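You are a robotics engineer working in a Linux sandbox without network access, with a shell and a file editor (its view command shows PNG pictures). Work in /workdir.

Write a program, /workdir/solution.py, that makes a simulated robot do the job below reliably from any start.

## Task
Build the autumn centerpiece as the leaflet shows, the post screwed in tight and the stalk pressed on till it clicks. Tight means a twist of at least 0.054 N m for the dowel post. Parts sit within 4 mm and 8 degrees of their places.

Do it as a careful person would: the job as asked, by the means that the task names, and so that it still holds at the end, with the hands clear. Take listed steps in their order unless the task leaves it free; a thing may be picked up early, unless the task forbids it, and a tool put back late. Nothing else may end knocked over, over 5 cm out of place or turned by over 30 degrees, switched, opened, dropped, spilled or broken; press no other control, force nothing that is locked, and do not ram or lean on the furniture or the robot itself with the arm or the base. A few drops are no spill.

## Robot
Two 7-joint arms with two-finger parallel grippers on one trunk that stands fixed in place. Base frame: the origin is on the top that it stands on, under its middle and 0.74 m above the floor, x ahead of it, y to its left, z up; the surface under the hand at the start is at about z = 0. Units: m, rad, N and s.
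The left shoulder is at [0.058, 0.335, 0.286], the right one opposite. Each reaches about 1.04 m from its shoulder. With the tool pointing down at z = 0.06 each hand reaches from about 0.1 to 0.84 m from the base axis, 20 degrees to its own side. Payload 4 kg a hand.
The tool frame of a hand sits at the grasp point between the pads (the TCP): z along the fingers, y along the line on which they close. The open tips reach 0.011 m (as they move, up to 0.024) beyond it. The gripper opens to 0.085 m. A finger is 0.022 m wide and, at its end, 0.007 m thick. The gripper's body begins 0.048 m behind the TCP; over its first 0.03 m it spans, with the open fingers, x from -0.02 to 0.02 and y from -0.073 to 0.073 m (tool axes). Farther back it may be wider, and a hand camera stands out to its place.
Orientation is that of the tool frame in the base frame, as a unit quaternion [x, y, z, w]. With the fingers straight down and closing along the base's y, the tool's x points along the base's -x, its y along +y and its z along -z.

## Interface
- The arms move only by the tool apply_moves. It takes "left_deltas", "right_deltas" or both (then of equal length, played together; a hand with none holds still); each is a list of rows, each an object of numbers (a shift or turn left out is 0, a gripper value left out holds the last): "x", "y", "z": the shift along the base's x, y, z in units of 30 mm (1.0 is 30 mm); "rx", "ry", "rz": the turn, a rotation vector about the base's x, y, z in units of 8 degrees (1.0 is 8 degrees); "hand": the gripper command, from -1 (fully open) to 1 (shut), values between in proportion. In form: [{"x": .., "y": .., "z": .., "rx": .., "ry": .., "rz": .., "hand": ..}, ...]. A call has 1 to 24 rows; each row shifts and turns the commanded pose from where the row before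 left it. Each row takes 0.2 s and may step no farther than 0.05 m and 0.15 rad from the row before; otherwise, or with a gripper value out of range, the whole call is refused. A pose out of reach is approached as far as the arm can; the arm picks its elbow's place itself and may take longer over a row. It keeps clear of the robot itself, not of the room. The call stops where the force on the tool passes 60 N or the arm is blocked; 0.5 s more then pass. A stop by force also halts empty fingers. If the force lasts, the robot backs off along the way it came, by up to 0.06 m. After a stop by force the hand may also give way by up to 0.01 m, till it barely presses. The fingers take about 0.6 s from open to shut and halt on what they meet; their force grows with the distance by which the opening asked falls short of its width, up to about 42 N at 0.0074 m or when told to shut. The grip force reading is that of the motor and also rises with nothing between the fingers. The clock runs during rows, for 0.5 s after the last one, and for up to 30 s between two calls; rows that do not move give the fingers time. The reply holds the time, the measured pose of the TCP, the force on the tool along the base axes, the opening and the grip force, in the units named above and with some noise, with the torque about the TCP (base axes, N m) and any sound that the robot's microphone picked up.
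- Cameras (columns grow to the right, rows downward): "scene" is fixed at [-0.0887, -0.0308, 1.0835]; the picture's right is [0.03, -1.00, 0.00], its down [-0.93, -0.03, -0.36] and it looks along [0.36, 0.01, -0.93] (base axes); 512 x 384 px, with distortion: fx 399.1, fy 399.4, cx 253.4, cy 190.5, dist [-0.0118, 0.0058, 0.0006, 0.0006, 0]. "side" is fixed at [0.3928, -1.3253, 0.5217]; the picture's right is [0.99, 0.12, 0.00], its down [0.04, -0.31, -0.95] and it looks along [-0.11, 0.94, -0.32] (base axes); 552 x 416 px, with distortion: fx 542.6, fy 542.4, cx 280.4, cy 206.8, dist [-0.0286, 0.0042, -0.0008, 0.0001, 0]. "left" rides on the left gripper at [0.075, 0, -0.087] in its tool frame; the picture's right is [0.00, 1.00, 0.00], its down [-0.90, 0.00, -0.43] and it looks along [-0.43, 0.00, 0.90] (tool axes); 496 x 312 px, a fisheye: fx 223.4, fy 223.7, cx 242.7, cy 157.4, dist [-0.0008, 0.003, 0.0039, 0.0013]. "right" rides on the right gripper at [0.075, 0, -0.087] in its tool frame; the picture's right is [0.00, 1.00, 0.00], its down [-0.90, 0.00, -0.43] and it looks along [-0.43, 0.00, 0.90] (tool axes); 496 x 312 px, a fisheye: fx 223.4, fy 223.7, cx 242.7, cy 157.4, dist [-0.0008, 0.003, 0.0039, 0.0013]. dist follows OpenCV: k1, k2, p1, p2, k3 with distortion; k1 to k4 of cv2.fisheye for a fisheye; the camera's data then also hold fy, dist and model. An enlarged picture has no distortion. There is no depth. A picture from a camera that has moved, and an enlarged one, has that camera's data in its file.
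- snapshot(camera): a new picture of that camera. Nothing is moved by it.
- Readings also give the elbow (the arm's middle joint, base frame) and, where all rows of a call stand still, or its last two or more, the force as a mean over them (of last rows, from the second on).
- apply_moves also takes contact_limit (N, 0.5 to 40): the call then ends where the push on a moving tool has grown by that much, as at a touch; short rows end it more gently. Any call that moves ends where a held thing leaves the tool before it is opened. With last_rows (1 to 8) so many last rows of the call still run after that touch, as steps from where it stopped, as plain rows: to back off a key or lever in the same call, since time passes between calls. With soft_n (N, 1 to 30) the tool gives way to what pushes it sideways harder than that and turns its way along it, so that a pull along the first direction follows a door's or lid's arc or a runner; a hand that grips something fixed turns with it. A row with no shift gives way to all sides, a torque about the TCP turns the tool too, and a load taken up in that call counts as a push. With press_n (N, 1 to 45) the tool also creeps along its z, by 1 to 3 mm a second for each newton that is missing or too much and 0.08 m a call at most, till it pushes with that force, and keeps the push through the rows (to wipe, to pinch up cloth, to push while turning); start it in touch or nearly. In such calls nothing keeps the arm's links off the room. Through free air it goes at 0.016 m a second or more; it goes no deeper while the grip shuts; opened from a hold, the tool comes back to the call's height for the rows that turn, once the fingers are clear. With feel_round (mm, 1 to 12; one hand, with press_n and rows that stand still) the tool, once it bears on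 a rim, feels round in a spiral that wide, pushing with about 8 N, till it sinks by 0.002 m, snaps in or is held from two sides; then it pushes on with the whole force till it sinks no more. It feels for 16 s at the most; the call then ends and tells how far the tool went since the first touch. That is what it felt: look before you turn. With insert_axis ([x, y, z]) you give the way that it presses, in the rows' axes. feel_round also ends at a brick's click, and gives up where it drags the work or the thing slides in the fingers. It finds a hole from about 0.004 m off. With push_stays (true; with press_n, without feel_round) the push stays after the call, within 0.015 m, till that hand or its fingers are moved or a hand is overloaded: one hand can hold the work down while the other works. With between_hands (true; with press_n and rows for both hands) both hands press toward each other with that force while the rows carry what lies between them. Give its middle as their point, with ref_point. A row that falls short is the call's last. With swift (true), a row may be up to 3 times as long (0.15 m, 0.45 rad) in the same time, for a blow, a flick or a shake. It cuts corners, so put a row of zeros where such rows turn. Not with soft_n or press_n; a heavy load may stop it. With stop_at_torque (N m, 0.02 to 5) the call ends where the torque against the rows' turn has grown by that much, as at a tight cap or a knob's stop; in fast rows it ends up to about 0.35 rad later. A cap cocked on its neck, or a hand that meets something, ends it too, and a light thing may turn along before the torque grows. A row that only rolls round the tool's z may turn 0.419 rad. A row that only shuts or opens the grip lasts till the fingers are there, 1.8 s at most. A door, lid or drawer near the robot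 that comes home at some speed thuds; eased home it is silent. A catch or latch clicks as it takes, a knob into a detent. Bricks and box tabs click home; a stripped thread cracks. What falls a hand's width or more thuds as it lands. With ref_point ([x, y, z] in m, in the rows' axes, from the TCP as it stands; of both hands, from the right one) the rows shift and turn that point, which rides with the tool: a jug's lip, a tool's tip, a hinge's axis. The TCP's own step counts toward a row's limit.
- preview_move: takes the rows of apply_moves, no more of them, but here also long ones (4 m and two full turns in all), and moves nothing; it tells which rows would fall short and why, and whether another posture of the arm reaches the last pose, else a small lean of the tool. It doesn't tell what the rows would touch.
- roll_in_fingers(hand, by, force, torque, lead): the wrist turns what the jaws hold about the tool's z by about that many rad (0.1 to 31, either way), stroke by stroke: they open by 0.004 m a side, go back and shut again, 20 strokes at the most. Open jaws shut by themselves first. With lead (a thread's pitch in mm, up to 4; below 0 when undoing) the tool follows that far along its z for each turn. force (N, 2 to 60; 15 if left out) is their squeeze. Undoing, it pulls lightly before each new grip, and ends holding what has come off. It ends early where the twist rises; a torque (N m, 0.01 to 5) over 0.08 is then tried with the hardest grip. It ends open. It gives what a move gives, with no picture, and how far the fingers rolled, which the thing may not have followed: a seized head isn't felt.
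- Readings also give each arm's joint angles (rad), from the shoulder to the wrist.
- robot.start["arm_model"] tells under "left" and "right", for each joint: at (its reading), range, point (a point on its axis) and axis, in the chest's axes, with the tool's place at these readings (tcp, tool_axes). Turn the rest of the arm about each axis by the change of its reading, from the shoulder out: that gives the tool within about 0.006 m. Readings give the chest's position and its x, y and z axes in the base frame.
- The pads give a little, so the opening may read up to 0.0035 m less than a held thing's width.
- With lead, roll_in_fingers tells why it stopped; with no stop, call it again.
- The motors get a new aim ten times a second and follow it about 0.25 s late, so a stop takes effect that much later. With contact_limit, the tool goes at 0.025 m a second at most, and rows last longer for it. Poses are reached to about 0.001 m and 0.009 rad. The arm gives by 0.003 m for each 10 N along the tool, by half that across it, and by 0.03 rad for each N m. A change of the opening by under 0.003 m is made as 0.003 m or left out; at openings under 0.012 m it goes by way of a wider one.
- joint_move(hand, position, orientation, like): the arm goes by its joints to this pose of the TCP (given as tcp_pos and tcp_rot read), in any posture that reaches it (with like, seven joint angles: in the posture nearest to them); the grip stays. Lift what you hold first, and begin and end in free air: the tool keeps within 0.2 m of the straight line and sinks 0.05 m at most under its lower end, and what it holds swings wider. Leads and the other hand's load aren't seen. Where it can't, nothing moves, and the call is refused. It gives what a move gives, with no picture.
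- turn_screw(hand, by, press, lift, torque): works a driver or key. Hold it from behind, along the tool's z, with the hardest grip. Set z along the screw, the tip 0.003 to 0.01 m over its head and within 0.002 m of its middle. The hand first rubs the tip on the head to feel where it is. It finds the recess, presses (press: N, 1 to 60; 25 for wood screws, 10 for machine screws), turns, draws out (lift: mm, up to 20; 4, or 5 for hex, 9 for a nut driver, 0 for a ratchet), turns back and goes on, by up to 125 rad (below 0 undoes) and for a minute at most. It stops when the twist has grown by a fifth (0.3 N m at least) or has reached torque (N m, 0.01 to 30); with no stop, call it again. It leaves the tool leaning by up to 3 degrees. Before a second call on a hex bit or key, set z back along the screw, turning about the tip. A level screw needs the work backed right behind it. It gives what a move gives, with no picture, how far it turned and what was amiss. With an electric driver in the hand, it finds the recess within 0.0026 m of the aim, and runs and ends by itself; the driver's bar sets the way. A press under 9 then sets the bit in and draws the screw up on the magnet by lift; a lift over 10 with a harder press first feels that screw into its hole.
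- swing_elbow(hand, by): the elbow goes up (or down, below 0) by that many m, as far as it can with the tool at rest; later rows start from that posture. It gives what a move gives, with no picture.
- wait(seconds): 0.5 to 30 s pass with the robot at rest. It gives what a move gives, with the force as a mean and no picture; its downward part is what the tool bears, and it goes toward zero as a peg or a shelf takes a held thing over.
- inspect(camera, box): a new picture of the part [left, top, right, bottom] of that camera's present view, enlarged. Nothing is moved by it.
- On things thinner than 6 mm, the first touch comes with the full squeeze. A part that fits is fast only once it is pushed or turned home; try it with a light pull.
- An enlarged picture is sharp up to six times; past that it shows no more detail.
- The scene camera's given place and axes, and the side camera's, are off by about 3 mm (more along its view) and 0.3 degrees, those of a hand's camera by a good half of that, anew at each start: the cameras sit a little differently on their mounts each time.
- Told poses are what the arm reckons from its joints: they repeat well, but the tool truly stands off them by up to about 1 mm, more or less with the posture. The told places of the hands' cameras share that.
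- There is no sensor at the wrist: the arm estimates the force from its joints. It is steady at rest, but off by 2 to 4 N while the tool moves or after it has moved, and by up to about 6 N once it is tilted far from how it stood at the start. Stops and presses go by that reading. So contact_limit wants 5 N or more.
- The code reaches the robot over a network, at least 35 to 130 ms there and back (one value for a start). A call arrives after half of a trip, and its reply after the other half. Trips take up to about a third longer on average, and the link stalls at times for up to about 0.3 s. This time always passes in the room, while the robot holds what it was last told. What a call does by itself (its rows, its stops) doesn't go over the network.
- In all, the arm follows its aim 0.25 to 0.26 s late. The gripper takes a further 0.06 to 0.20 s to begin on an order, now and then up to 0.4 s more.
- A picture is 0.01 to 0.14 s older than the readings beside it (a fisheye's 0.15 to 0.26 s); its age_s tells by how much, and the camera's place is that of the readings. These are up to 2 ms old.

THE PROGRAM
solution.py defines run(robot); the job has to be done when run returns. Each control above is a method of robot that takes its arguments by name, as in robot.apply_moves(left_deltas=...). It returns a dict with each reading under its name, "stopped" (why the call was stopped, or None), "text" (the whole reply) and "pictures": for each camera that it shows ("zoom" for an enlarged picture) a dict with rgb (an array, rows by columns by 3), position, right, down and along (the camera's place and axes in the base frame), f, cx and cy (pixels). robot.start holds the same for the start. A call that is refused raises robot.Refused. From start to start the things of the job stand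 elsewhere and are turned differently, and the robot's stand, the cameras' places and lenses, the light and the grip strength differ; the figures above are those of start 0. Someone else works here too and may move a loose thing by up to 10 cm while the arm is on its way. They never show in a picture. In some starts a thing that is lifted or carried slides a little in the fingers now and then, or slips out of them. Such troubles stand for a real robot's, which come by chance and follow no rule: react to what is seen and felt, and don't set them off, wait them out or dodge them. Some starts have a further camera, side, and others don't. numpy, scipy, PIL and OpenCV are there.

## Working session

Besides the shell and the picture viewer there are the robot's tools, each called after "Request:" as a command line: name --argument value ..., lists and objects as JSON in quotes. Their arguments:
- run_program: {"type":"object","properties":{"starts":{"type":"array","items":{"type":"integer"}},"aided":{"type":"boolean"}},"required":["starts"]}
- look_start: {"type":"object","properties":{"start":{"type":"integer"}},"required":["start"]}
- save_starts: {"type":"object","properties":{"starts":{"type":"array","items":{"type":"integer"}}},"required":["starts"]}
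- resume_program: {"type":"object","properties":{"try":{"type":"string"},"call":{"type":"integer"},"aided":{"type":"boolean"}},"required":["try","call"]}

Start 0 reads:
clock: 0.0
left_tcp_pos: [0.4982, 0.217, 0.2747]
left_tcp_rot: [0.0, 1.0, 0.0, -0.001]
left_wrist_force: [0.0, 0.0, 0.0]
left_wrist_torque: [0.0, 0.0, 0.0]
left_grip_width: 0.0853
left_gripper_force: 0.1
left_joint angles: [-0.325, 0.532, -0.934, 1.478, 0.431, 1.351, 2.503]
left_elbow: [0.256, 0.4041, 0.6508]
right_tcp_pos: [0.4302, -0.1628, 0.326]
right_tcp_rot: [0.0, 1.0, 0.0, 0.0]
right_wrist_force: [0.0, 0.0, 0.0]
right_wrist_torque: [0.0, 0.0, 0.0]
right_grip_width: 0.0853
right_gripper_force: 0.1
right_joint angles: [-0.141, 0.323, -0.778, 1.508, 0.229, 1.403, 2.492]
right_elbow: [0.187, -0.355, 0.686]
chest position: [0.0001, -0.0, 0.2856]
chest axes: [[1.0, 0.0, 0.0], [0.0, 1.0, 0.0], [0.0, 0.0, 1.0]]
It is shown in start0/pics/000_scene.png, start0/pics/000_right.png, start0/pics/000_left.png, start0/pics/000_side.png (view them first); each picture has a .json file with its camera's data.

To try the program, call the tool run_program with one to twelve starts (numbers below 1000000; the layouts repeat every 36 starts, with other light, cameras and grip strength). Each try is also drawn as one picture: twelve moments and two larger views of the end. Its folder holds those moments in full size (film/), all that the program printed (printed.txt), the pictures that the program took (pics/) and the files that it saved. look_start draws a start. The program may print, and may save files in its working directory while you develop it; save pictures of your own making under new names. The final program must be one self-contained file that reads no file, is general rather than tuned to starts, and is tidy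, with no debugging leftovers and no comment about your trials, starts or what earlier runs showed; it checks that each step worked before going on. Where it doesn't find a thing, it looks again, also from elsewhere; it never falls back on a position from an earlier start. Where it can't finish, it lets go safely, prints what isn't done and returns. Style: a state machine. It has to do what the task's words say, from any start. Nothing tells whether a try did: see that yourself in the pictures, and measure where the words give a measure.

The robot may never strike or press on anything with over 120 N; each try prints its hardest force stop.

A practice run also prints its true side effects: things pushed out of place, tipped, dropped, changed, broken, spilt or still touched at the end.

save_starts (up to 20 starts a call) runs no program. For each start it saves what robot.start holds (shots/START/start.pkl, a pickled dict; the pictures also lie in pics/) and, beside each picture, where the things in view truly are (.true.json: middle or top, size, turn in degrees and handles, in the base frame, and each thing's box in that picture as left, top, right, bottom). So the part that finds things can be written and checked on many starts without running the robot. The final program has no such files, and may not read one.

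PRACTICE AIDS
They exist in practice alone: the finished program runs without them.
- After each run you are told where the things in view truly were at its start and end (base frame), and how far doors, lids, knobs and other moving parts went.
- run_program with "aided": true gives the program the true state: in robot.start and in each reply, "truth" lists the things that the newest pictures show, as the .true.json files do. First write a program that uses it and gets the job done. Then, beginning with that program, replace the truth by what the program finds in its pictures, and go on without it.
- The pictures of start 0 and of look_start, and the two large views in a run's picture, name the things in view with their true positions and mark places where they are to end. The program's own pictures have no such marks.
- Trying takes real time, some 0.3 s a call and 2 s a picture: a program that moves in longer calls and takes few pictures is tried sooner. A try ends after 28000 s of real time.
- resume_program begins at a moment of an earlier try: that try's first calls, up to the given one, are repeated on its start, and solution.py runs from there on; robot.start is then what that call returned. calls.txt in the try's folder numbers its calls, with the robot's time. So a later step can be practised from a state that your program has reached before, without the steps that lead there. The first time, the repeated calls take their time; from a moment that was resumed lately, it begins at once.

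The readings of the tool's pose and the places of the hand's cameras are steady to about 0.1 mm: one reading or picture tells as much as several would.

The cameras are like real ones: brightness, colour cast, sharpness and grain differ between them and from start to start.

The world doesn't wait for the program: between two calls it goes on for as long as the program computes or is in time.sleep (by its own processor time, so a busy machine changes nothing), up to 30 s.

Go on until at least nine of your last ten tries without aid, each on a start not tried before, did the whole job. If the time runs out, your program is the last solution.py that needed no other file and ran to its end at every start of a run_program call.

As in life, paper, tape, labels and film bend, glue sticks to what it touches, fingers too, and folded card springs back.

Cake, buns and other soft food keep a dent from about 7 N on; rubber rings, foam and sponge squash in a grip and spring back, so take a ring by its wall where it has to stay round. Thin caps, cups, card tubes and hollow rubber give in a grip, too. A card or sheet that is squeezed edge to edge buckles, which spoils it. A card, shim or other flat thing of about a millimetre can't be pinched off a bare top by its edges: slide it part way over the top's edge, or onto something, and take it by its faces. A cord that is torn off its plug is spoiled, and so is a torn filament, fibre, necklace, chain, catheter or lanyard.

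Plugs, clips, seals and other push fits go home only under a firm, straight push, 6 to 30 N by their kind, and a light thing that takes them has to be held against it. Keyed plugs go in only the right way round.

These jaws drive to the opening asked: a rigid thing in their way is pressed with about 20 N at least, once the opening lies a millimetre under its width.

```bash
cd /workdir; ls -laR . | head -50; for f in start0/pics/*.json; do echo $f; cat $f; echo; done; nproc; free -g; python3 -c "import cv2, scipy, numpy; print(cv2.__version__, scipy.__version__, numpy.__version__)"; pip list 2>/dev/null
```

```text
.:
total 16
drwxr-xr-x  4 agent agent 4096 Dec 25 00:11 .
drwxr-xr-x 22 root  root  4096 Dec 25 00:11 ..
drwxr-xr-x  2 agent agent 4096 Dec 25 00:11 pics
drwxr-xr-x  3 agent agent 4096 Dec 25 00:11 start0

./pics:
total 8
drwxr-xr-x 2 agent agent 4096 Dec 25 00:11 .
drwxr-xr-x 4 agent agent 4096 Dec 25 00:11 ..

./start0:
total 12
drwxr-xr-x 3 agent agent 4096 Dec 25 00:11 .
drwxr-xr-x 4 agent agent 4096 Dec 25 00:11 ..
drwxr-xr-x 2 agent agent 4096 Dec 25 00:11 pics

./start0/pics:
total 1152
drwxr-xr-x 2 agent agent   4096 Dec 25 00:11 .
drwxr-xr-x 3 agent agent   4096 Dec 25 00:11 ..
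-rw-r--r-- 1 agent agent    270 Jan  1  1970 000_left.json
-rw-r--r-- 1 agent agent 226241 Jan  1  1970 000_left.png
-rw-r--r-- 1 agent agent    269 Jan  1  1970 000_right.json
-rw-r--r-- 1 agent agent 266897 Jan  1  1970 000_right.png
-rw-r--r-- 1 agent agent    277 Jan  1  1970 000_scene.json
-rw-r--r-- 1 agent agent 312752 Jan  1  1970 000_scene.png
-rw-r--r-- 1 agent agent    276 Jan  1  1970 000_side.json
-rw-r--r-- 1 agent agent 339237 Jan  1  1970 000_side.png
start0/pics/000_left.json
{"position": [0.4236, 0.2165, 0.3619], "right": [-0.0013, 1.0, 0.0014], "down": [0.9034, 0.0006, 0.4287], "along": [0.4287, 0.0018, -0.9034], "f": 223.4, "cx": 242.7, "cy": 157.4, "fy": 223.7, "dist": [-0.0008, 0.003, 0.0039, 0.0013], "model": "fisheye", "age_s": 0.221}
start0/pics/000_right.json
{"position": [0.3543, -0.1623, 0.4121], "right": [-0.0002, 1.0, 0.0004], "down": [0.9027, -0.0, 0.4302], "along": [0.4302, 0.0004, -0.9027], "f": 223.4, "cx": 242.7, "cy": 157.4, "fy": 223.7, "dist": [-0.0008, 0.003, 0.0039, 0.0013], "model": "fisheye", "age_s": 0.195}
start0/pics/000_scene.json
{"position": [-0.0887, -0.0308, 1.0835], "right": [0.031, -0.9995, 0.0], "down": [-0.9306, -0.0289, -0.3648], "along": [0.3647, 0.0113, -0.9311], "f": 399.1, "cx": 253.4, "cy": 190.5, "fy": 399.4, "dist": [-0.0118, 0.0058, 0.0006, 0.0006, 0], "model": "radial", "age_s": 0.049}
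start0/pics/000_side.json
{"position": [0.3928, -1.3253, 0.5217], "right": [0.9932, 0.1168, 0.0], "down": [0.0369, -0.3139, -0.9487], "along": [-0.1108, 0.9423, -0.316], "f": 542.6, "cx": 280.4, "cy": 206.8, "fy": 542.4, "dist": [-0.0286, 0.0042, -0.0008, 0.0001, 0], "model": "radial", "age_s": 0.041}
2
               total        used        free      shared  buff/cache   available
Mem:               3           0           3           0           0           3
Swap:              0           0           0
4.12.0 1.16.1 2.3.5
```

View /workdir/start0/pics/000_scene.png

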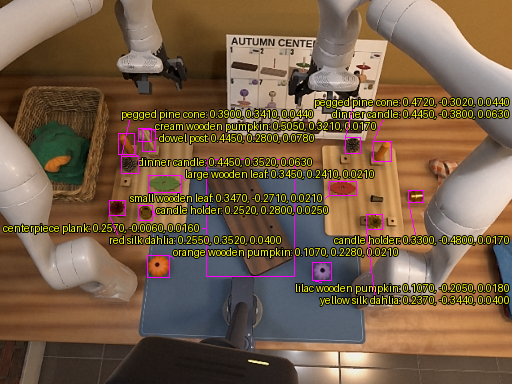

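View /workdir/start0/pics/000_right.png

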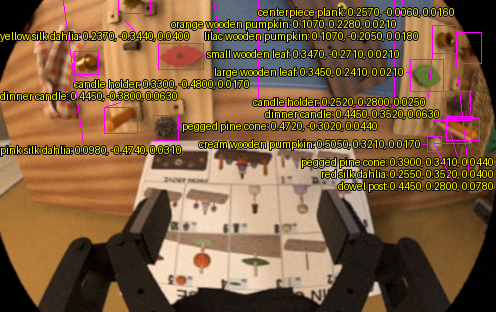

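View /workdir/start0/pics/000_left.png

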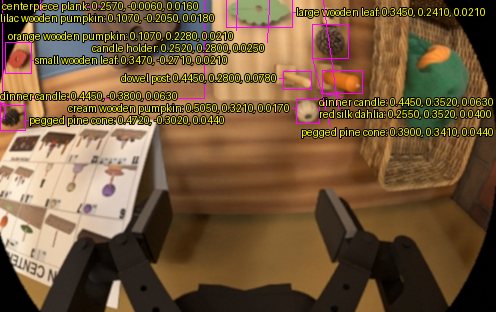

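View /workdir/start0/pics/000_side.png

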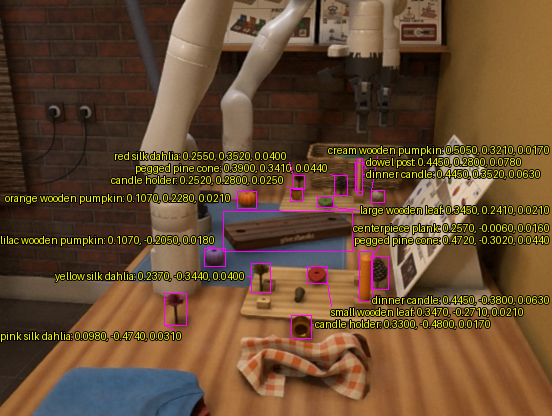

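Request:
save_starts --starts '[0,1,2,3,4,5,6,7,8,9,10,11,12,13,14,15,16,17,18,19]'

```text
shots/0: start.pkl, pics/000_scene.true.json, pics/000_right.true.json, pics/000_left.true.json, pics/000_side.true.json
shots/1: start.pkl, pics/000_scene.true.json, pics/000_right.true.json, pics/000_left.true.json, pics/000_side.true.json
shots/2: start.pkl, pics/000_scene.true.json, pics/000_right.true.json, pics/000_left.true.json, pics/000_side.true.json
shots/3: start.pkl, pics/000_scene.true.json, pics/000_right.true.json, pics/000_left.true.json, pics/000_side.true.json
shots/4: start.pkl, pics/000_scene.true.json, pics/000_right.true.json, pics/000_left.true.json, pics/000_side.true.json
shots/5: start.pkl, pics/000_scene.true.json, pics/000_right.true.json, pics/000_left.true.json, pics/000_side.true.json
shots/6: start.pkl, pics/000_scene.true.json, pics/000_right.true.json, pics/000_left.true.json, pics/000_side.true.json
shots/7: start.pkl, pics/000_scene.true.json, pics/000_right.true.json, pics/000_left.true.json, pics/000_side.true.json
shots/8: start.pkl, pics/000_scene.true.json, pics/000_right.true.json, pics/000_left.true.json, pics/000_side.true.json
shots/9: start.pkl, pics/000_scene.true.json, pics/000_right.true.json, pics/000_left.true.json, pics/000_side.true.json
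shots/10: start.pkl, pics/000_scene.true.json, pics/000_right.true.json, pics/000_left.true.json, pics/000_side.true.json
shots/11: start.pkl, pics/000_scene.true.json, pics/000_right.true.json, pics/000_left.true.json, pics/000_side.true.json
shots/12: start.pkl, pics/000_scene.true.json, pics/000_right.true.json, pics/000_left.true.json, pics/000_side.true.json
shots/13: start.pkl, pics/000_scene.true.json, pics/000_right.true.json, pics/000_left.true.json, pics/000_side.true.json
shots/14: start.pkl, pics/000_scene.true.json, pics/000_right.true.json, pics/000_left.true.json, pics/000_side.true.json
shots/15: start.pkl, pics/000_scene.true.json, pics/000_right.true.json, pics/000_left.true.json, pics/000_side.true.json
shots/16: start.pkl, pics/000_scene.true.json, pics/000_right.true.json, pics/000_left.true.json, pics/000_side.true.json
shots/17: start.pkl, pics/000_scene.true.json, pics/000_right.true.json, pics/000_left.true.json, pics/000_side.true.json
shots/18: start.pkl, pics/000_scene.true.json, pics/000_right.true.json, pics/000_left.true.json, pics/000_side.true.json
shots/19: start.pkl, pics/000_scene.true.json, pics/000_right.true.json, pics/000_left.true.json, pics/000_side.true.json
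```

```bash
cd /workdir; cat > solution.py <<'E'
import pickle
from PIL import Image
def run(robot):
    print(robot.start.keys())
    print(robot.start['text'])
    print(robot.start['arm_model'])
    r=robot.inspect(camera='scene',box=[220,28,395,150])
    print(r.keys()); print(r['text'])
    print({k:v for k,v in r['pictures']['zoom'].items() if k!='rgb'}, r['pictures']['zoom']['rgb'].shape)
    r=robot.inspect(camera='right',box=[120,130,390,310])
    r=robot.inspect(camera='scene',box=[100,110,200,230])
    r=robot.inspect(camera='scene',box=[315,130,435,250])
    r=robot.inspect(camera='scene',box=[190,165,310,285])
    r=robot.inspect(camera='side',box=[200,230,400,350])
    r=robot.inspect(camera='side',box=[220,140,400,260])
E
```

```text
(no output)
```

Request:
run_program --starts '[0]' --aided true

```text
start 0: the program ran to its end; ended at 1 s after 7 calls; force stops 0; side effects: none; picture: runs/002_start0/film.png
truly, at the start (base frame, m): centerpiece plank middle [0.257, -0.006, 0.016], turned 28.0 degrees; large wooden leaf middle [0.345, 0.241, 0.021], turned -90.0 degrees; orange wooden pumpkin middle [0.107, 0.228, 0.021], turned 102.0 degrees; small wooden leaf middle [0.347, -0.271, 0.021], turned -90.0 degrees; lilac wooden pumpkin middle [0.107, -0.205, 0.018], turned -77.0 degrees; cream wooden pumpkin middle [0.505, 0.321, 0.017], turned -126.0 degrees; candle holder middle [0.252, 0.28, 0.025], turned -90.0 degrees; dinner candle middle [0.445, 0.352, 0.063], turned -90.0 degrees; pegged pine cone middle [0.39, 0.341, 0.044], turned 11.0 degrees; candle holder middle [0.33, -0.48, 0.017], turned -176.0 degrees; dinner candle middle [0.445, -0.38, 0.063], turned -90.0 degrees; pegged pine cone middle [0.472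, -0.302, 0.044], turned 93.0 degrees; red silk dahlia middle [0.255, 0.352, 0.04], turned -90.0 degrees; yellow silk dahlia middle [0.237, -0.344, 0.04], turned 77.0 degrees; pink silk dahlia middle [0.098, -0.474, 0.031], turned 90.0 degrees; dowel post middle [0.445, 0.28, 0.078], turned -90.0 degrees
truly, at the end (base frame, m): centerpiece plank middle [0.257, -0.006, 0.016], turned 28.0 degrees; large wooden leaf middle [0.345, 0.241, 0.021], turned -90.0 degrees; orange wooden pumpkin middle [0.107, 0.228, 0.021], turned 102.0 degrees; small wooden leaf middle [0.347, -0.271, 0.021], turned -90.0 degrees; lilac wooden pumpkin middle [0.107, -0.205, 0.018], turned -77.0 degrees; cream wooden pumpkin middle [0.505, 0.321, 0.017], turned -126.0 degrees; candle holder middle [0.252, 0.28, 0.025], turned -90.0 degrees; dinner candle middle [0.445, 0.352, 0.063], turned -90.0 degrees; pegged pine cone middle [0.39, 0.341, 0.044], turned 11.0 degrees; candle holder middle [0.33, -0.48, 0.017], turned -176.0 degrees; dinner candle middle [0.445, -0.38, 0.063], turned -90.0 degrees; pegged pine cone middle [0.472, -0.302, 0.044], turned 93.0 degrees; red silk dahlia middle [0.255, 0.352, 0.04], turned -90.0 degrees; yellow silk dahlia middle [0.237, -0.344, 0.04], turned 77.0 degrees; pink silk dahlia middle [0.098, -0.474, 0.031], turned 90.0 degrees; dowel post middle [0.445, 0.28, 0.078], turned -90.0 degrees
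force: 0.1
left_joint angles: [-0.325, 0.532, -0.934, 1.478, 0.431, 1.351, 2.503]
left_elbow: [0.256, 0.4041, 0.6508]
right_tcp_pos: [0.4302, -0.1628, 0.326]
right_tcp_rot: [0.0, 1.0, 0.0, 0.0]
right_wrist_force: [0.0, 0.0, 0.0]
right_wrist_torque: [0.0, 0.0, 0.0]
right_grip_width: 0.0853
right_gripper_force: 0.1
right_joint angles: [-0.141, 0.323, -0.778, 1.508, 0.229, 1.403, 2.492]
right_elbow: [0.187, -0.355, 0.686]
chest position: [0.0001, -0.0, 0.2856]
chest axes: [[1.0, 0.0, 0.0], [0.0, 1.0, 0.0], [0.0, 0.0, 1.0]]
{'left': {'at': [-0.32515, 0.53233, -0.93393, 1.47777, 0.4311, 1.35054, 2.50367], 'range': [[-3.05433, 3.05433], [-2.19911, 2.19911], [-3.05433, 3.05433], [0.03491, 2.53073], [-3.05433, 3.05433], [-2.04204, 2.04204], [-3.05433, 3.05433]], 'point': [[0.06, 0.33, -0.1283], [0.0583, 0.3351, 0.0], [0.1574, 0.3752, 0.1813], [0.2556, 0.4043, 0.3652], [0.416, 0.2784, 0.3218], [0.499, 0.2167, 0.2985], [0.4985, 0.2167, 0.131]], 'axis': [[0.0, 0.0, -1.0], [-0.3195, 0.9476, 0.0], [0.4809, 0.1621, 0.8616], [0.4664, 0.7849, -0.408], [0.7839, -0.5804, -0.2204], [0.595, 0.8037, -0.0005], [-0.0019, 0.0009, -1.0]], 'slides': [False, False, False, False, False, False, False], 'tcp': [0.4983, 0.2169, -0.011], 'tool_axes': [[-1.0, -0.0007, 0.0019], [-0.0007, 1.0, 0.0009], [-0.0019, 0.0009, -1.0]]}, 'right': {'at': [-0.14207, 0.32271, -0.77877, 1.50831, 0.22777, 1.40412, 2.4925], 'range': [[-3.05433, 3.05433], [-2.19911, 2.19911], [-3.05433, 3.05433], [0.03491, 2.53073], [-3.05433, 3.05433], [-2.04204, 2.04204], [-3.05433, 3.05433]], 'point': [[0.06, -0.33, -0.1283], [0.0592, -0.3353, 0.0], [0.1244, -0.3511, 0.1996], [0.1868, -0.3554, 0.4005], [0.3471, -0.2262, 0.3673], [0.4302, -0.1629, 0.3497], [0.4301, -0.1628, 0.1823]], 'axis': [[0.0, 0.0, 1.0], [0.1416, 0.9899, 0.0], [-0.3139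, 0.0449, -0.9484], [-0.5587, 0.7989, 0.2227], [-0.7858, -0.5958, 0.166], [-0.6042, 0.7969, 0.0], [0.0001, 0.0, 1.0]], 'slides': [False, False, False, False, False, False, False], 'tcp': [0.4301, -0.1628, 0.0402], 'tool_axes': [[-1.0, 0.0004, 0.0001], [0.0004, 1.0, 0.0], [-0.0001, 0.0, -1.0]]}}
dict_keys(['stopped', 'text', '2.92 times; it has an f, cx and cy of its own', 'truth', 'pictures'])
2.92 times; it has an f, cx and cy of its own
{'position': array([-0.0887, -0.0308,  1.0835]), 'right': array([ 0.031 , -0.9995,  0.    ]), 'down': array([-0.9306, -0.0289, -0.3648]), 'along': array([ 0.3647,  0.0113, -0.9311]), 'f': 1164.4, 'cx': 97.7, 'cy': 488.7, 'age_s': 0.019} (384, 512, 3)
```

```bash
cd /workdir; ls -R runs | head -60; cat shots/0/pics/000_scene.true.json; ls shots/0/pics; cat runs/002_start0/calls.txt
```

```text
runs:
002_start0

runs/002_start0:
calls.txt
film
film.png
pics
printed.txt
solution.py

runs/002_start0/film:
00_0s.png
01_0s.png
02_0s.png
03_0s.png
04_0s.png
05_0s.png
06_1s.png
07_1s.png
08_1s.png
09_1s.png
10_1s.png
11_1s.png

runs/002_start0/pics:
000_left.json
000_left.png
000_right.json
000_right.png
000_scene.json
000_scene.png
000_side.json
000_side.png
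001_zoom.json
001_zoom.png
002_zoom.json
002_zoom.png
003_zoom.json
003_zoom.png
004_zoom.json
004_zoom.png
005_zoom.json
005_zoom.png
006_zoom.json
006_zoom.png
007_zoom.json
007_zoom.png
{"time_s": 0.0, "things": [{"name": "centerpiece plank", "centre": [0.257, -0.006, 0.016], "size": [0.32, 0.13, 0.031], "yaw": 28.0, "tilt": 0, "foot_top_z": [0.0, 0.031], "box": [206, 159, 294, 276]}, {"name": "large wooden leaf", "centre": [0.345, 0.241, 0.021], "size": [0.092, 0.048, 0.005], "yaw": -90.0, "tilt": 0, "foot_top_z": [0.018, 0.023], "box": [148, 175, 181, 192]}, {"name": "orange wooden pumpkin", "centre": [0.107, 0.228, 0.021], "size": [0.058, 0.055, 0.042], "yaw": 102.0, "tilt": 0, "foot_top_z": [0.0, 0.042], "box": [147, 255, 169, 277]}, {"name": "small wooden leaf", "centre": [0.347, -0.271, 0.021], "size": [0.078, 0.04, 0.005], "yaw": -90.0, "tilt": 0, "foot_top_z": [0.018, 0.023], "box": [329, 181, 356, 195]}, {"name": "lilac wooden pumpkin", "centre": [0.107, -0.205, 0.018], "size": [0.048, 0.046, 0.035], "yaw": -77.0, "tilt": 0, "foot_top_z": [0.0, 0.035], "box": [312, 262, 331, 280]}, {"name": "cream wooden pumpkin", "centre": [0.505, 0.321, 0.017], "size": [0.038, 0.036, 0.028], "yaw": -126.0, "tilt": 27, "foot_top_z": [-0.007, 0.041], "box": [138, 128, 151, 141]}, {"name": "candle holder", "centre": [0.252, 0.28, 0.025], "size": [0.034, 0.034, 0.032], "yaw": -90.0, "tilt": 0, "foot_top_z": [0.009, 0.041], "box": [138, 205, 152, 220]}, {"name": "dinner candle", "centre": [0.445, 0.352, 0.063], "size": [0.021, 0.021, 0.108], "yaw": -90.0, "tilt": 0, "foot_top_z": [0.009, 0.117], "box": [118, 133, 134, 154]}, {"name": "pegged pine cone", "centre": [0.39, 0.341, 0.044], "size": [0.043, 0.043, 0.069], "yaw": 11.0, "tilt": 0, "foot_top_z": [0.009, 0.078], "box": [121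, 156, 138, 173]}, {"name": "candle holder", "centre": [0.33, -0.48, 0.017], "size": [0.034, 0.034, 0.032], "yaw": -176.0, "tilt": 90, "foot_top_z": [-0.006, 0.04], "box": [408, 190, 423, 202]}, {"name": "dinner candle", "centre": [0.445, -0.38, 0.063], "size": [0.021, 0.021, 0.108], "yaw": -90.0, "tilt": 0, "foot_top_z": [0.009, 0.117], "box": [373, 141, 391, 161]}, {"name": "pegged pine cone", "centre": [0.472, -0.302, 0.044], "size": [0.043, 0.043, 0.069], "yaw": 93.0, "tilt": 0, "foot_top_z": [0.009, 0.078], "box": [345, 137, 360, 153]}, {"name": "red silk dahlia", "centre": [0.255, 0.352, 0.04], "size": [0.041, 0.041, 0.062], "yaw": -90.0, "tilt": 0, "foot_top_z": [0.009, 0.071], "box": [109, 200, 125, 215]}, {"name": "yellow silk dahlia", "centre": [0.237, -0.344, 0.04], "size": [0.041, 0.041, 0.062], "yaw": 77.0, "tilt": 0, "foot_top_z": [0.009, 0.071], "box": [366, 214, 382, 229]}, {"name": "pink silk dahlia", "centre": [0.098, -0.474, 0.031], "size": [0.041, 0.041, 0.062], "yaw": 90.0, "tilt": 0, "foot_top_z": [0.0, 0.062]}, {"name": "dowel post", "centre": [0.445, 0.28, 0.078], "size": [0.01, 0.01, 0.138], "yaw": -90.0, "tilt": 0, "foot_top_z": [0.009, 0.147], "box": [142, 129, 155, 151]}]}000_left.json
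000_left.png
000_left.true.json
000_right.json
000_right.png
000_right.true.json
000_scene.json
000_scene.png
000_scene.true.json
000_side.json
000_side.png
000_side.true.json
1 0.1 s inspect
2 0.1 s inspect
3 0.2 s inspect
4 0.3 s inspect
5 0.4 s inspect
6 0.5 s inspect
7 0.6 s inspect
```

View /workdir/runs/002_start0/pics/001_zoom.png

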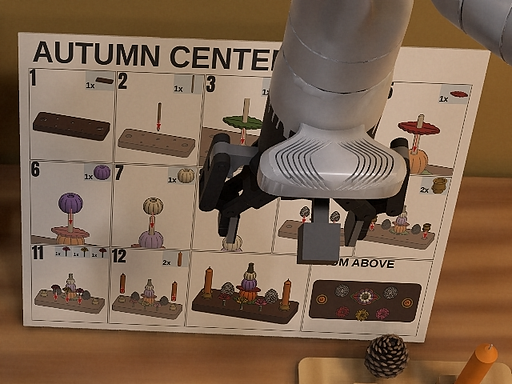

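View /workdir/runs/002_start0/pics/002_zoom.png

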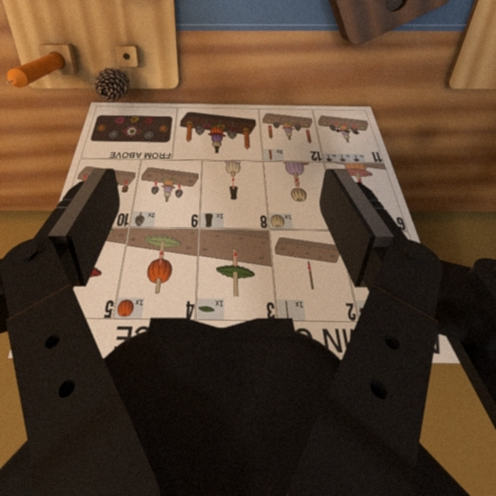

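View /workdir/runs/002_start0/pics/003_zoom.png

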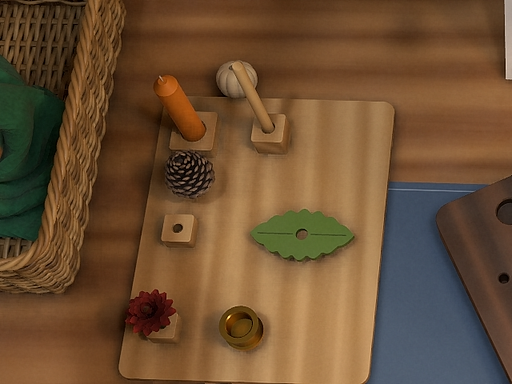

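View /workdir/runs/002_start0/pics/004_zoom.png

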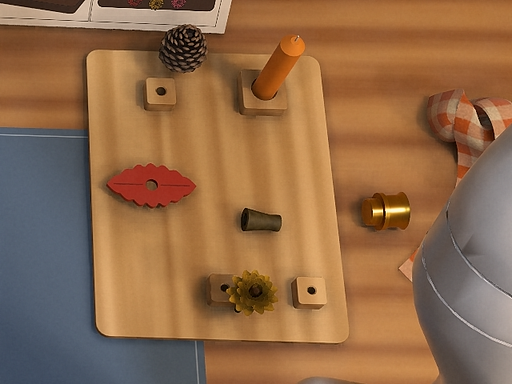

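View /workdir/runs/002_start0/pics/005_zoom.png

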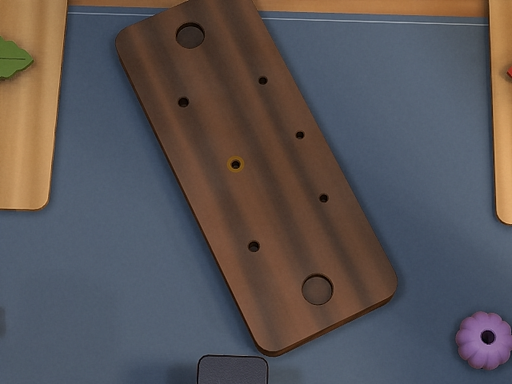

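View /workdir/runs/002_start0/pics/006_zoom.png

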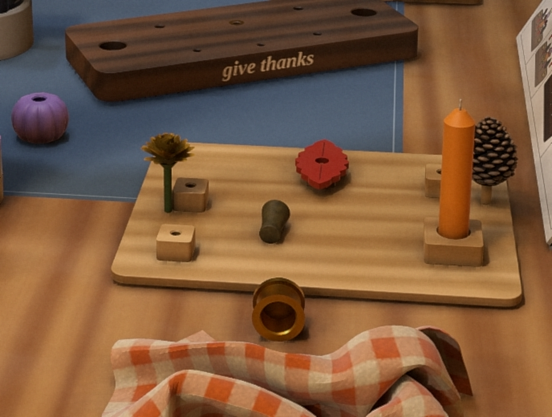

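View /workdir/runs/002_start0/pics/007_zoom.png

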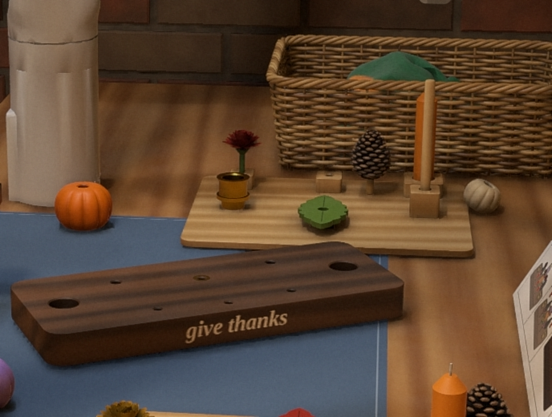

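View /workdir/runs/002_start0/film.png

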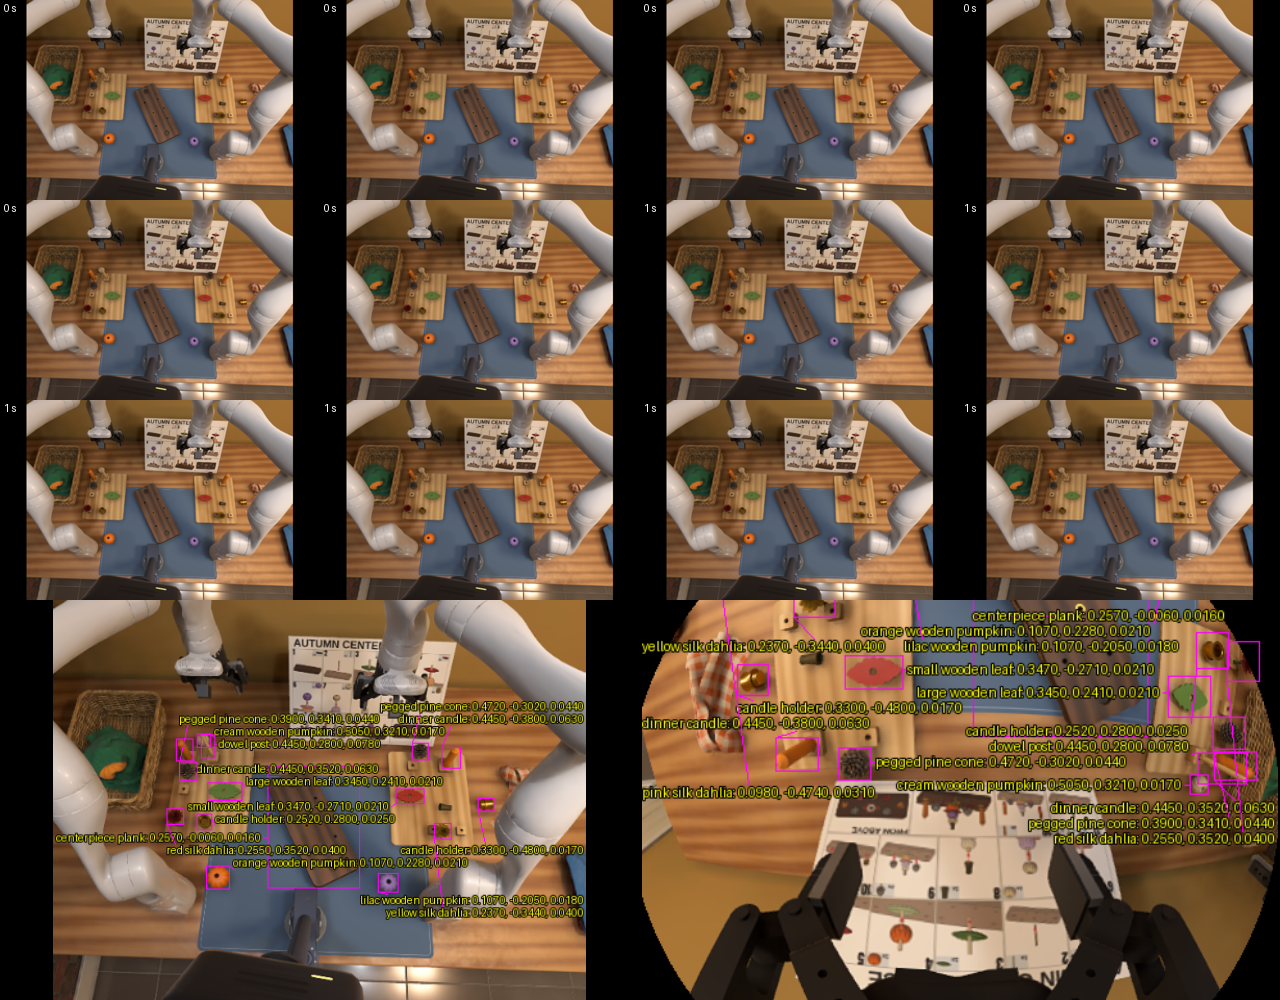

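Request:
save_starts --starts '[20,21,22,23]'

```text
shots/20: start.pkl, pics/000_scene.true.json, pics/000_right.true.json, pics/000_left.true.json, pics/000_side.true.json
shots/21: start.pkl, pics/000_scene.true.json, pics/000_right.true.json, pics/000_left.true.json, pics/000_side.true.json
shots/22: start.pkl, pics/000_scene.true.json, pics/000_right.true.json, pics/000_left.true.json, pics/000_side.true.json
shots/23: start.pkl, pics/000_scene.true.json, pics/000_right.true.json, pics/000_left.true.json, pics/000_side.true.json
```

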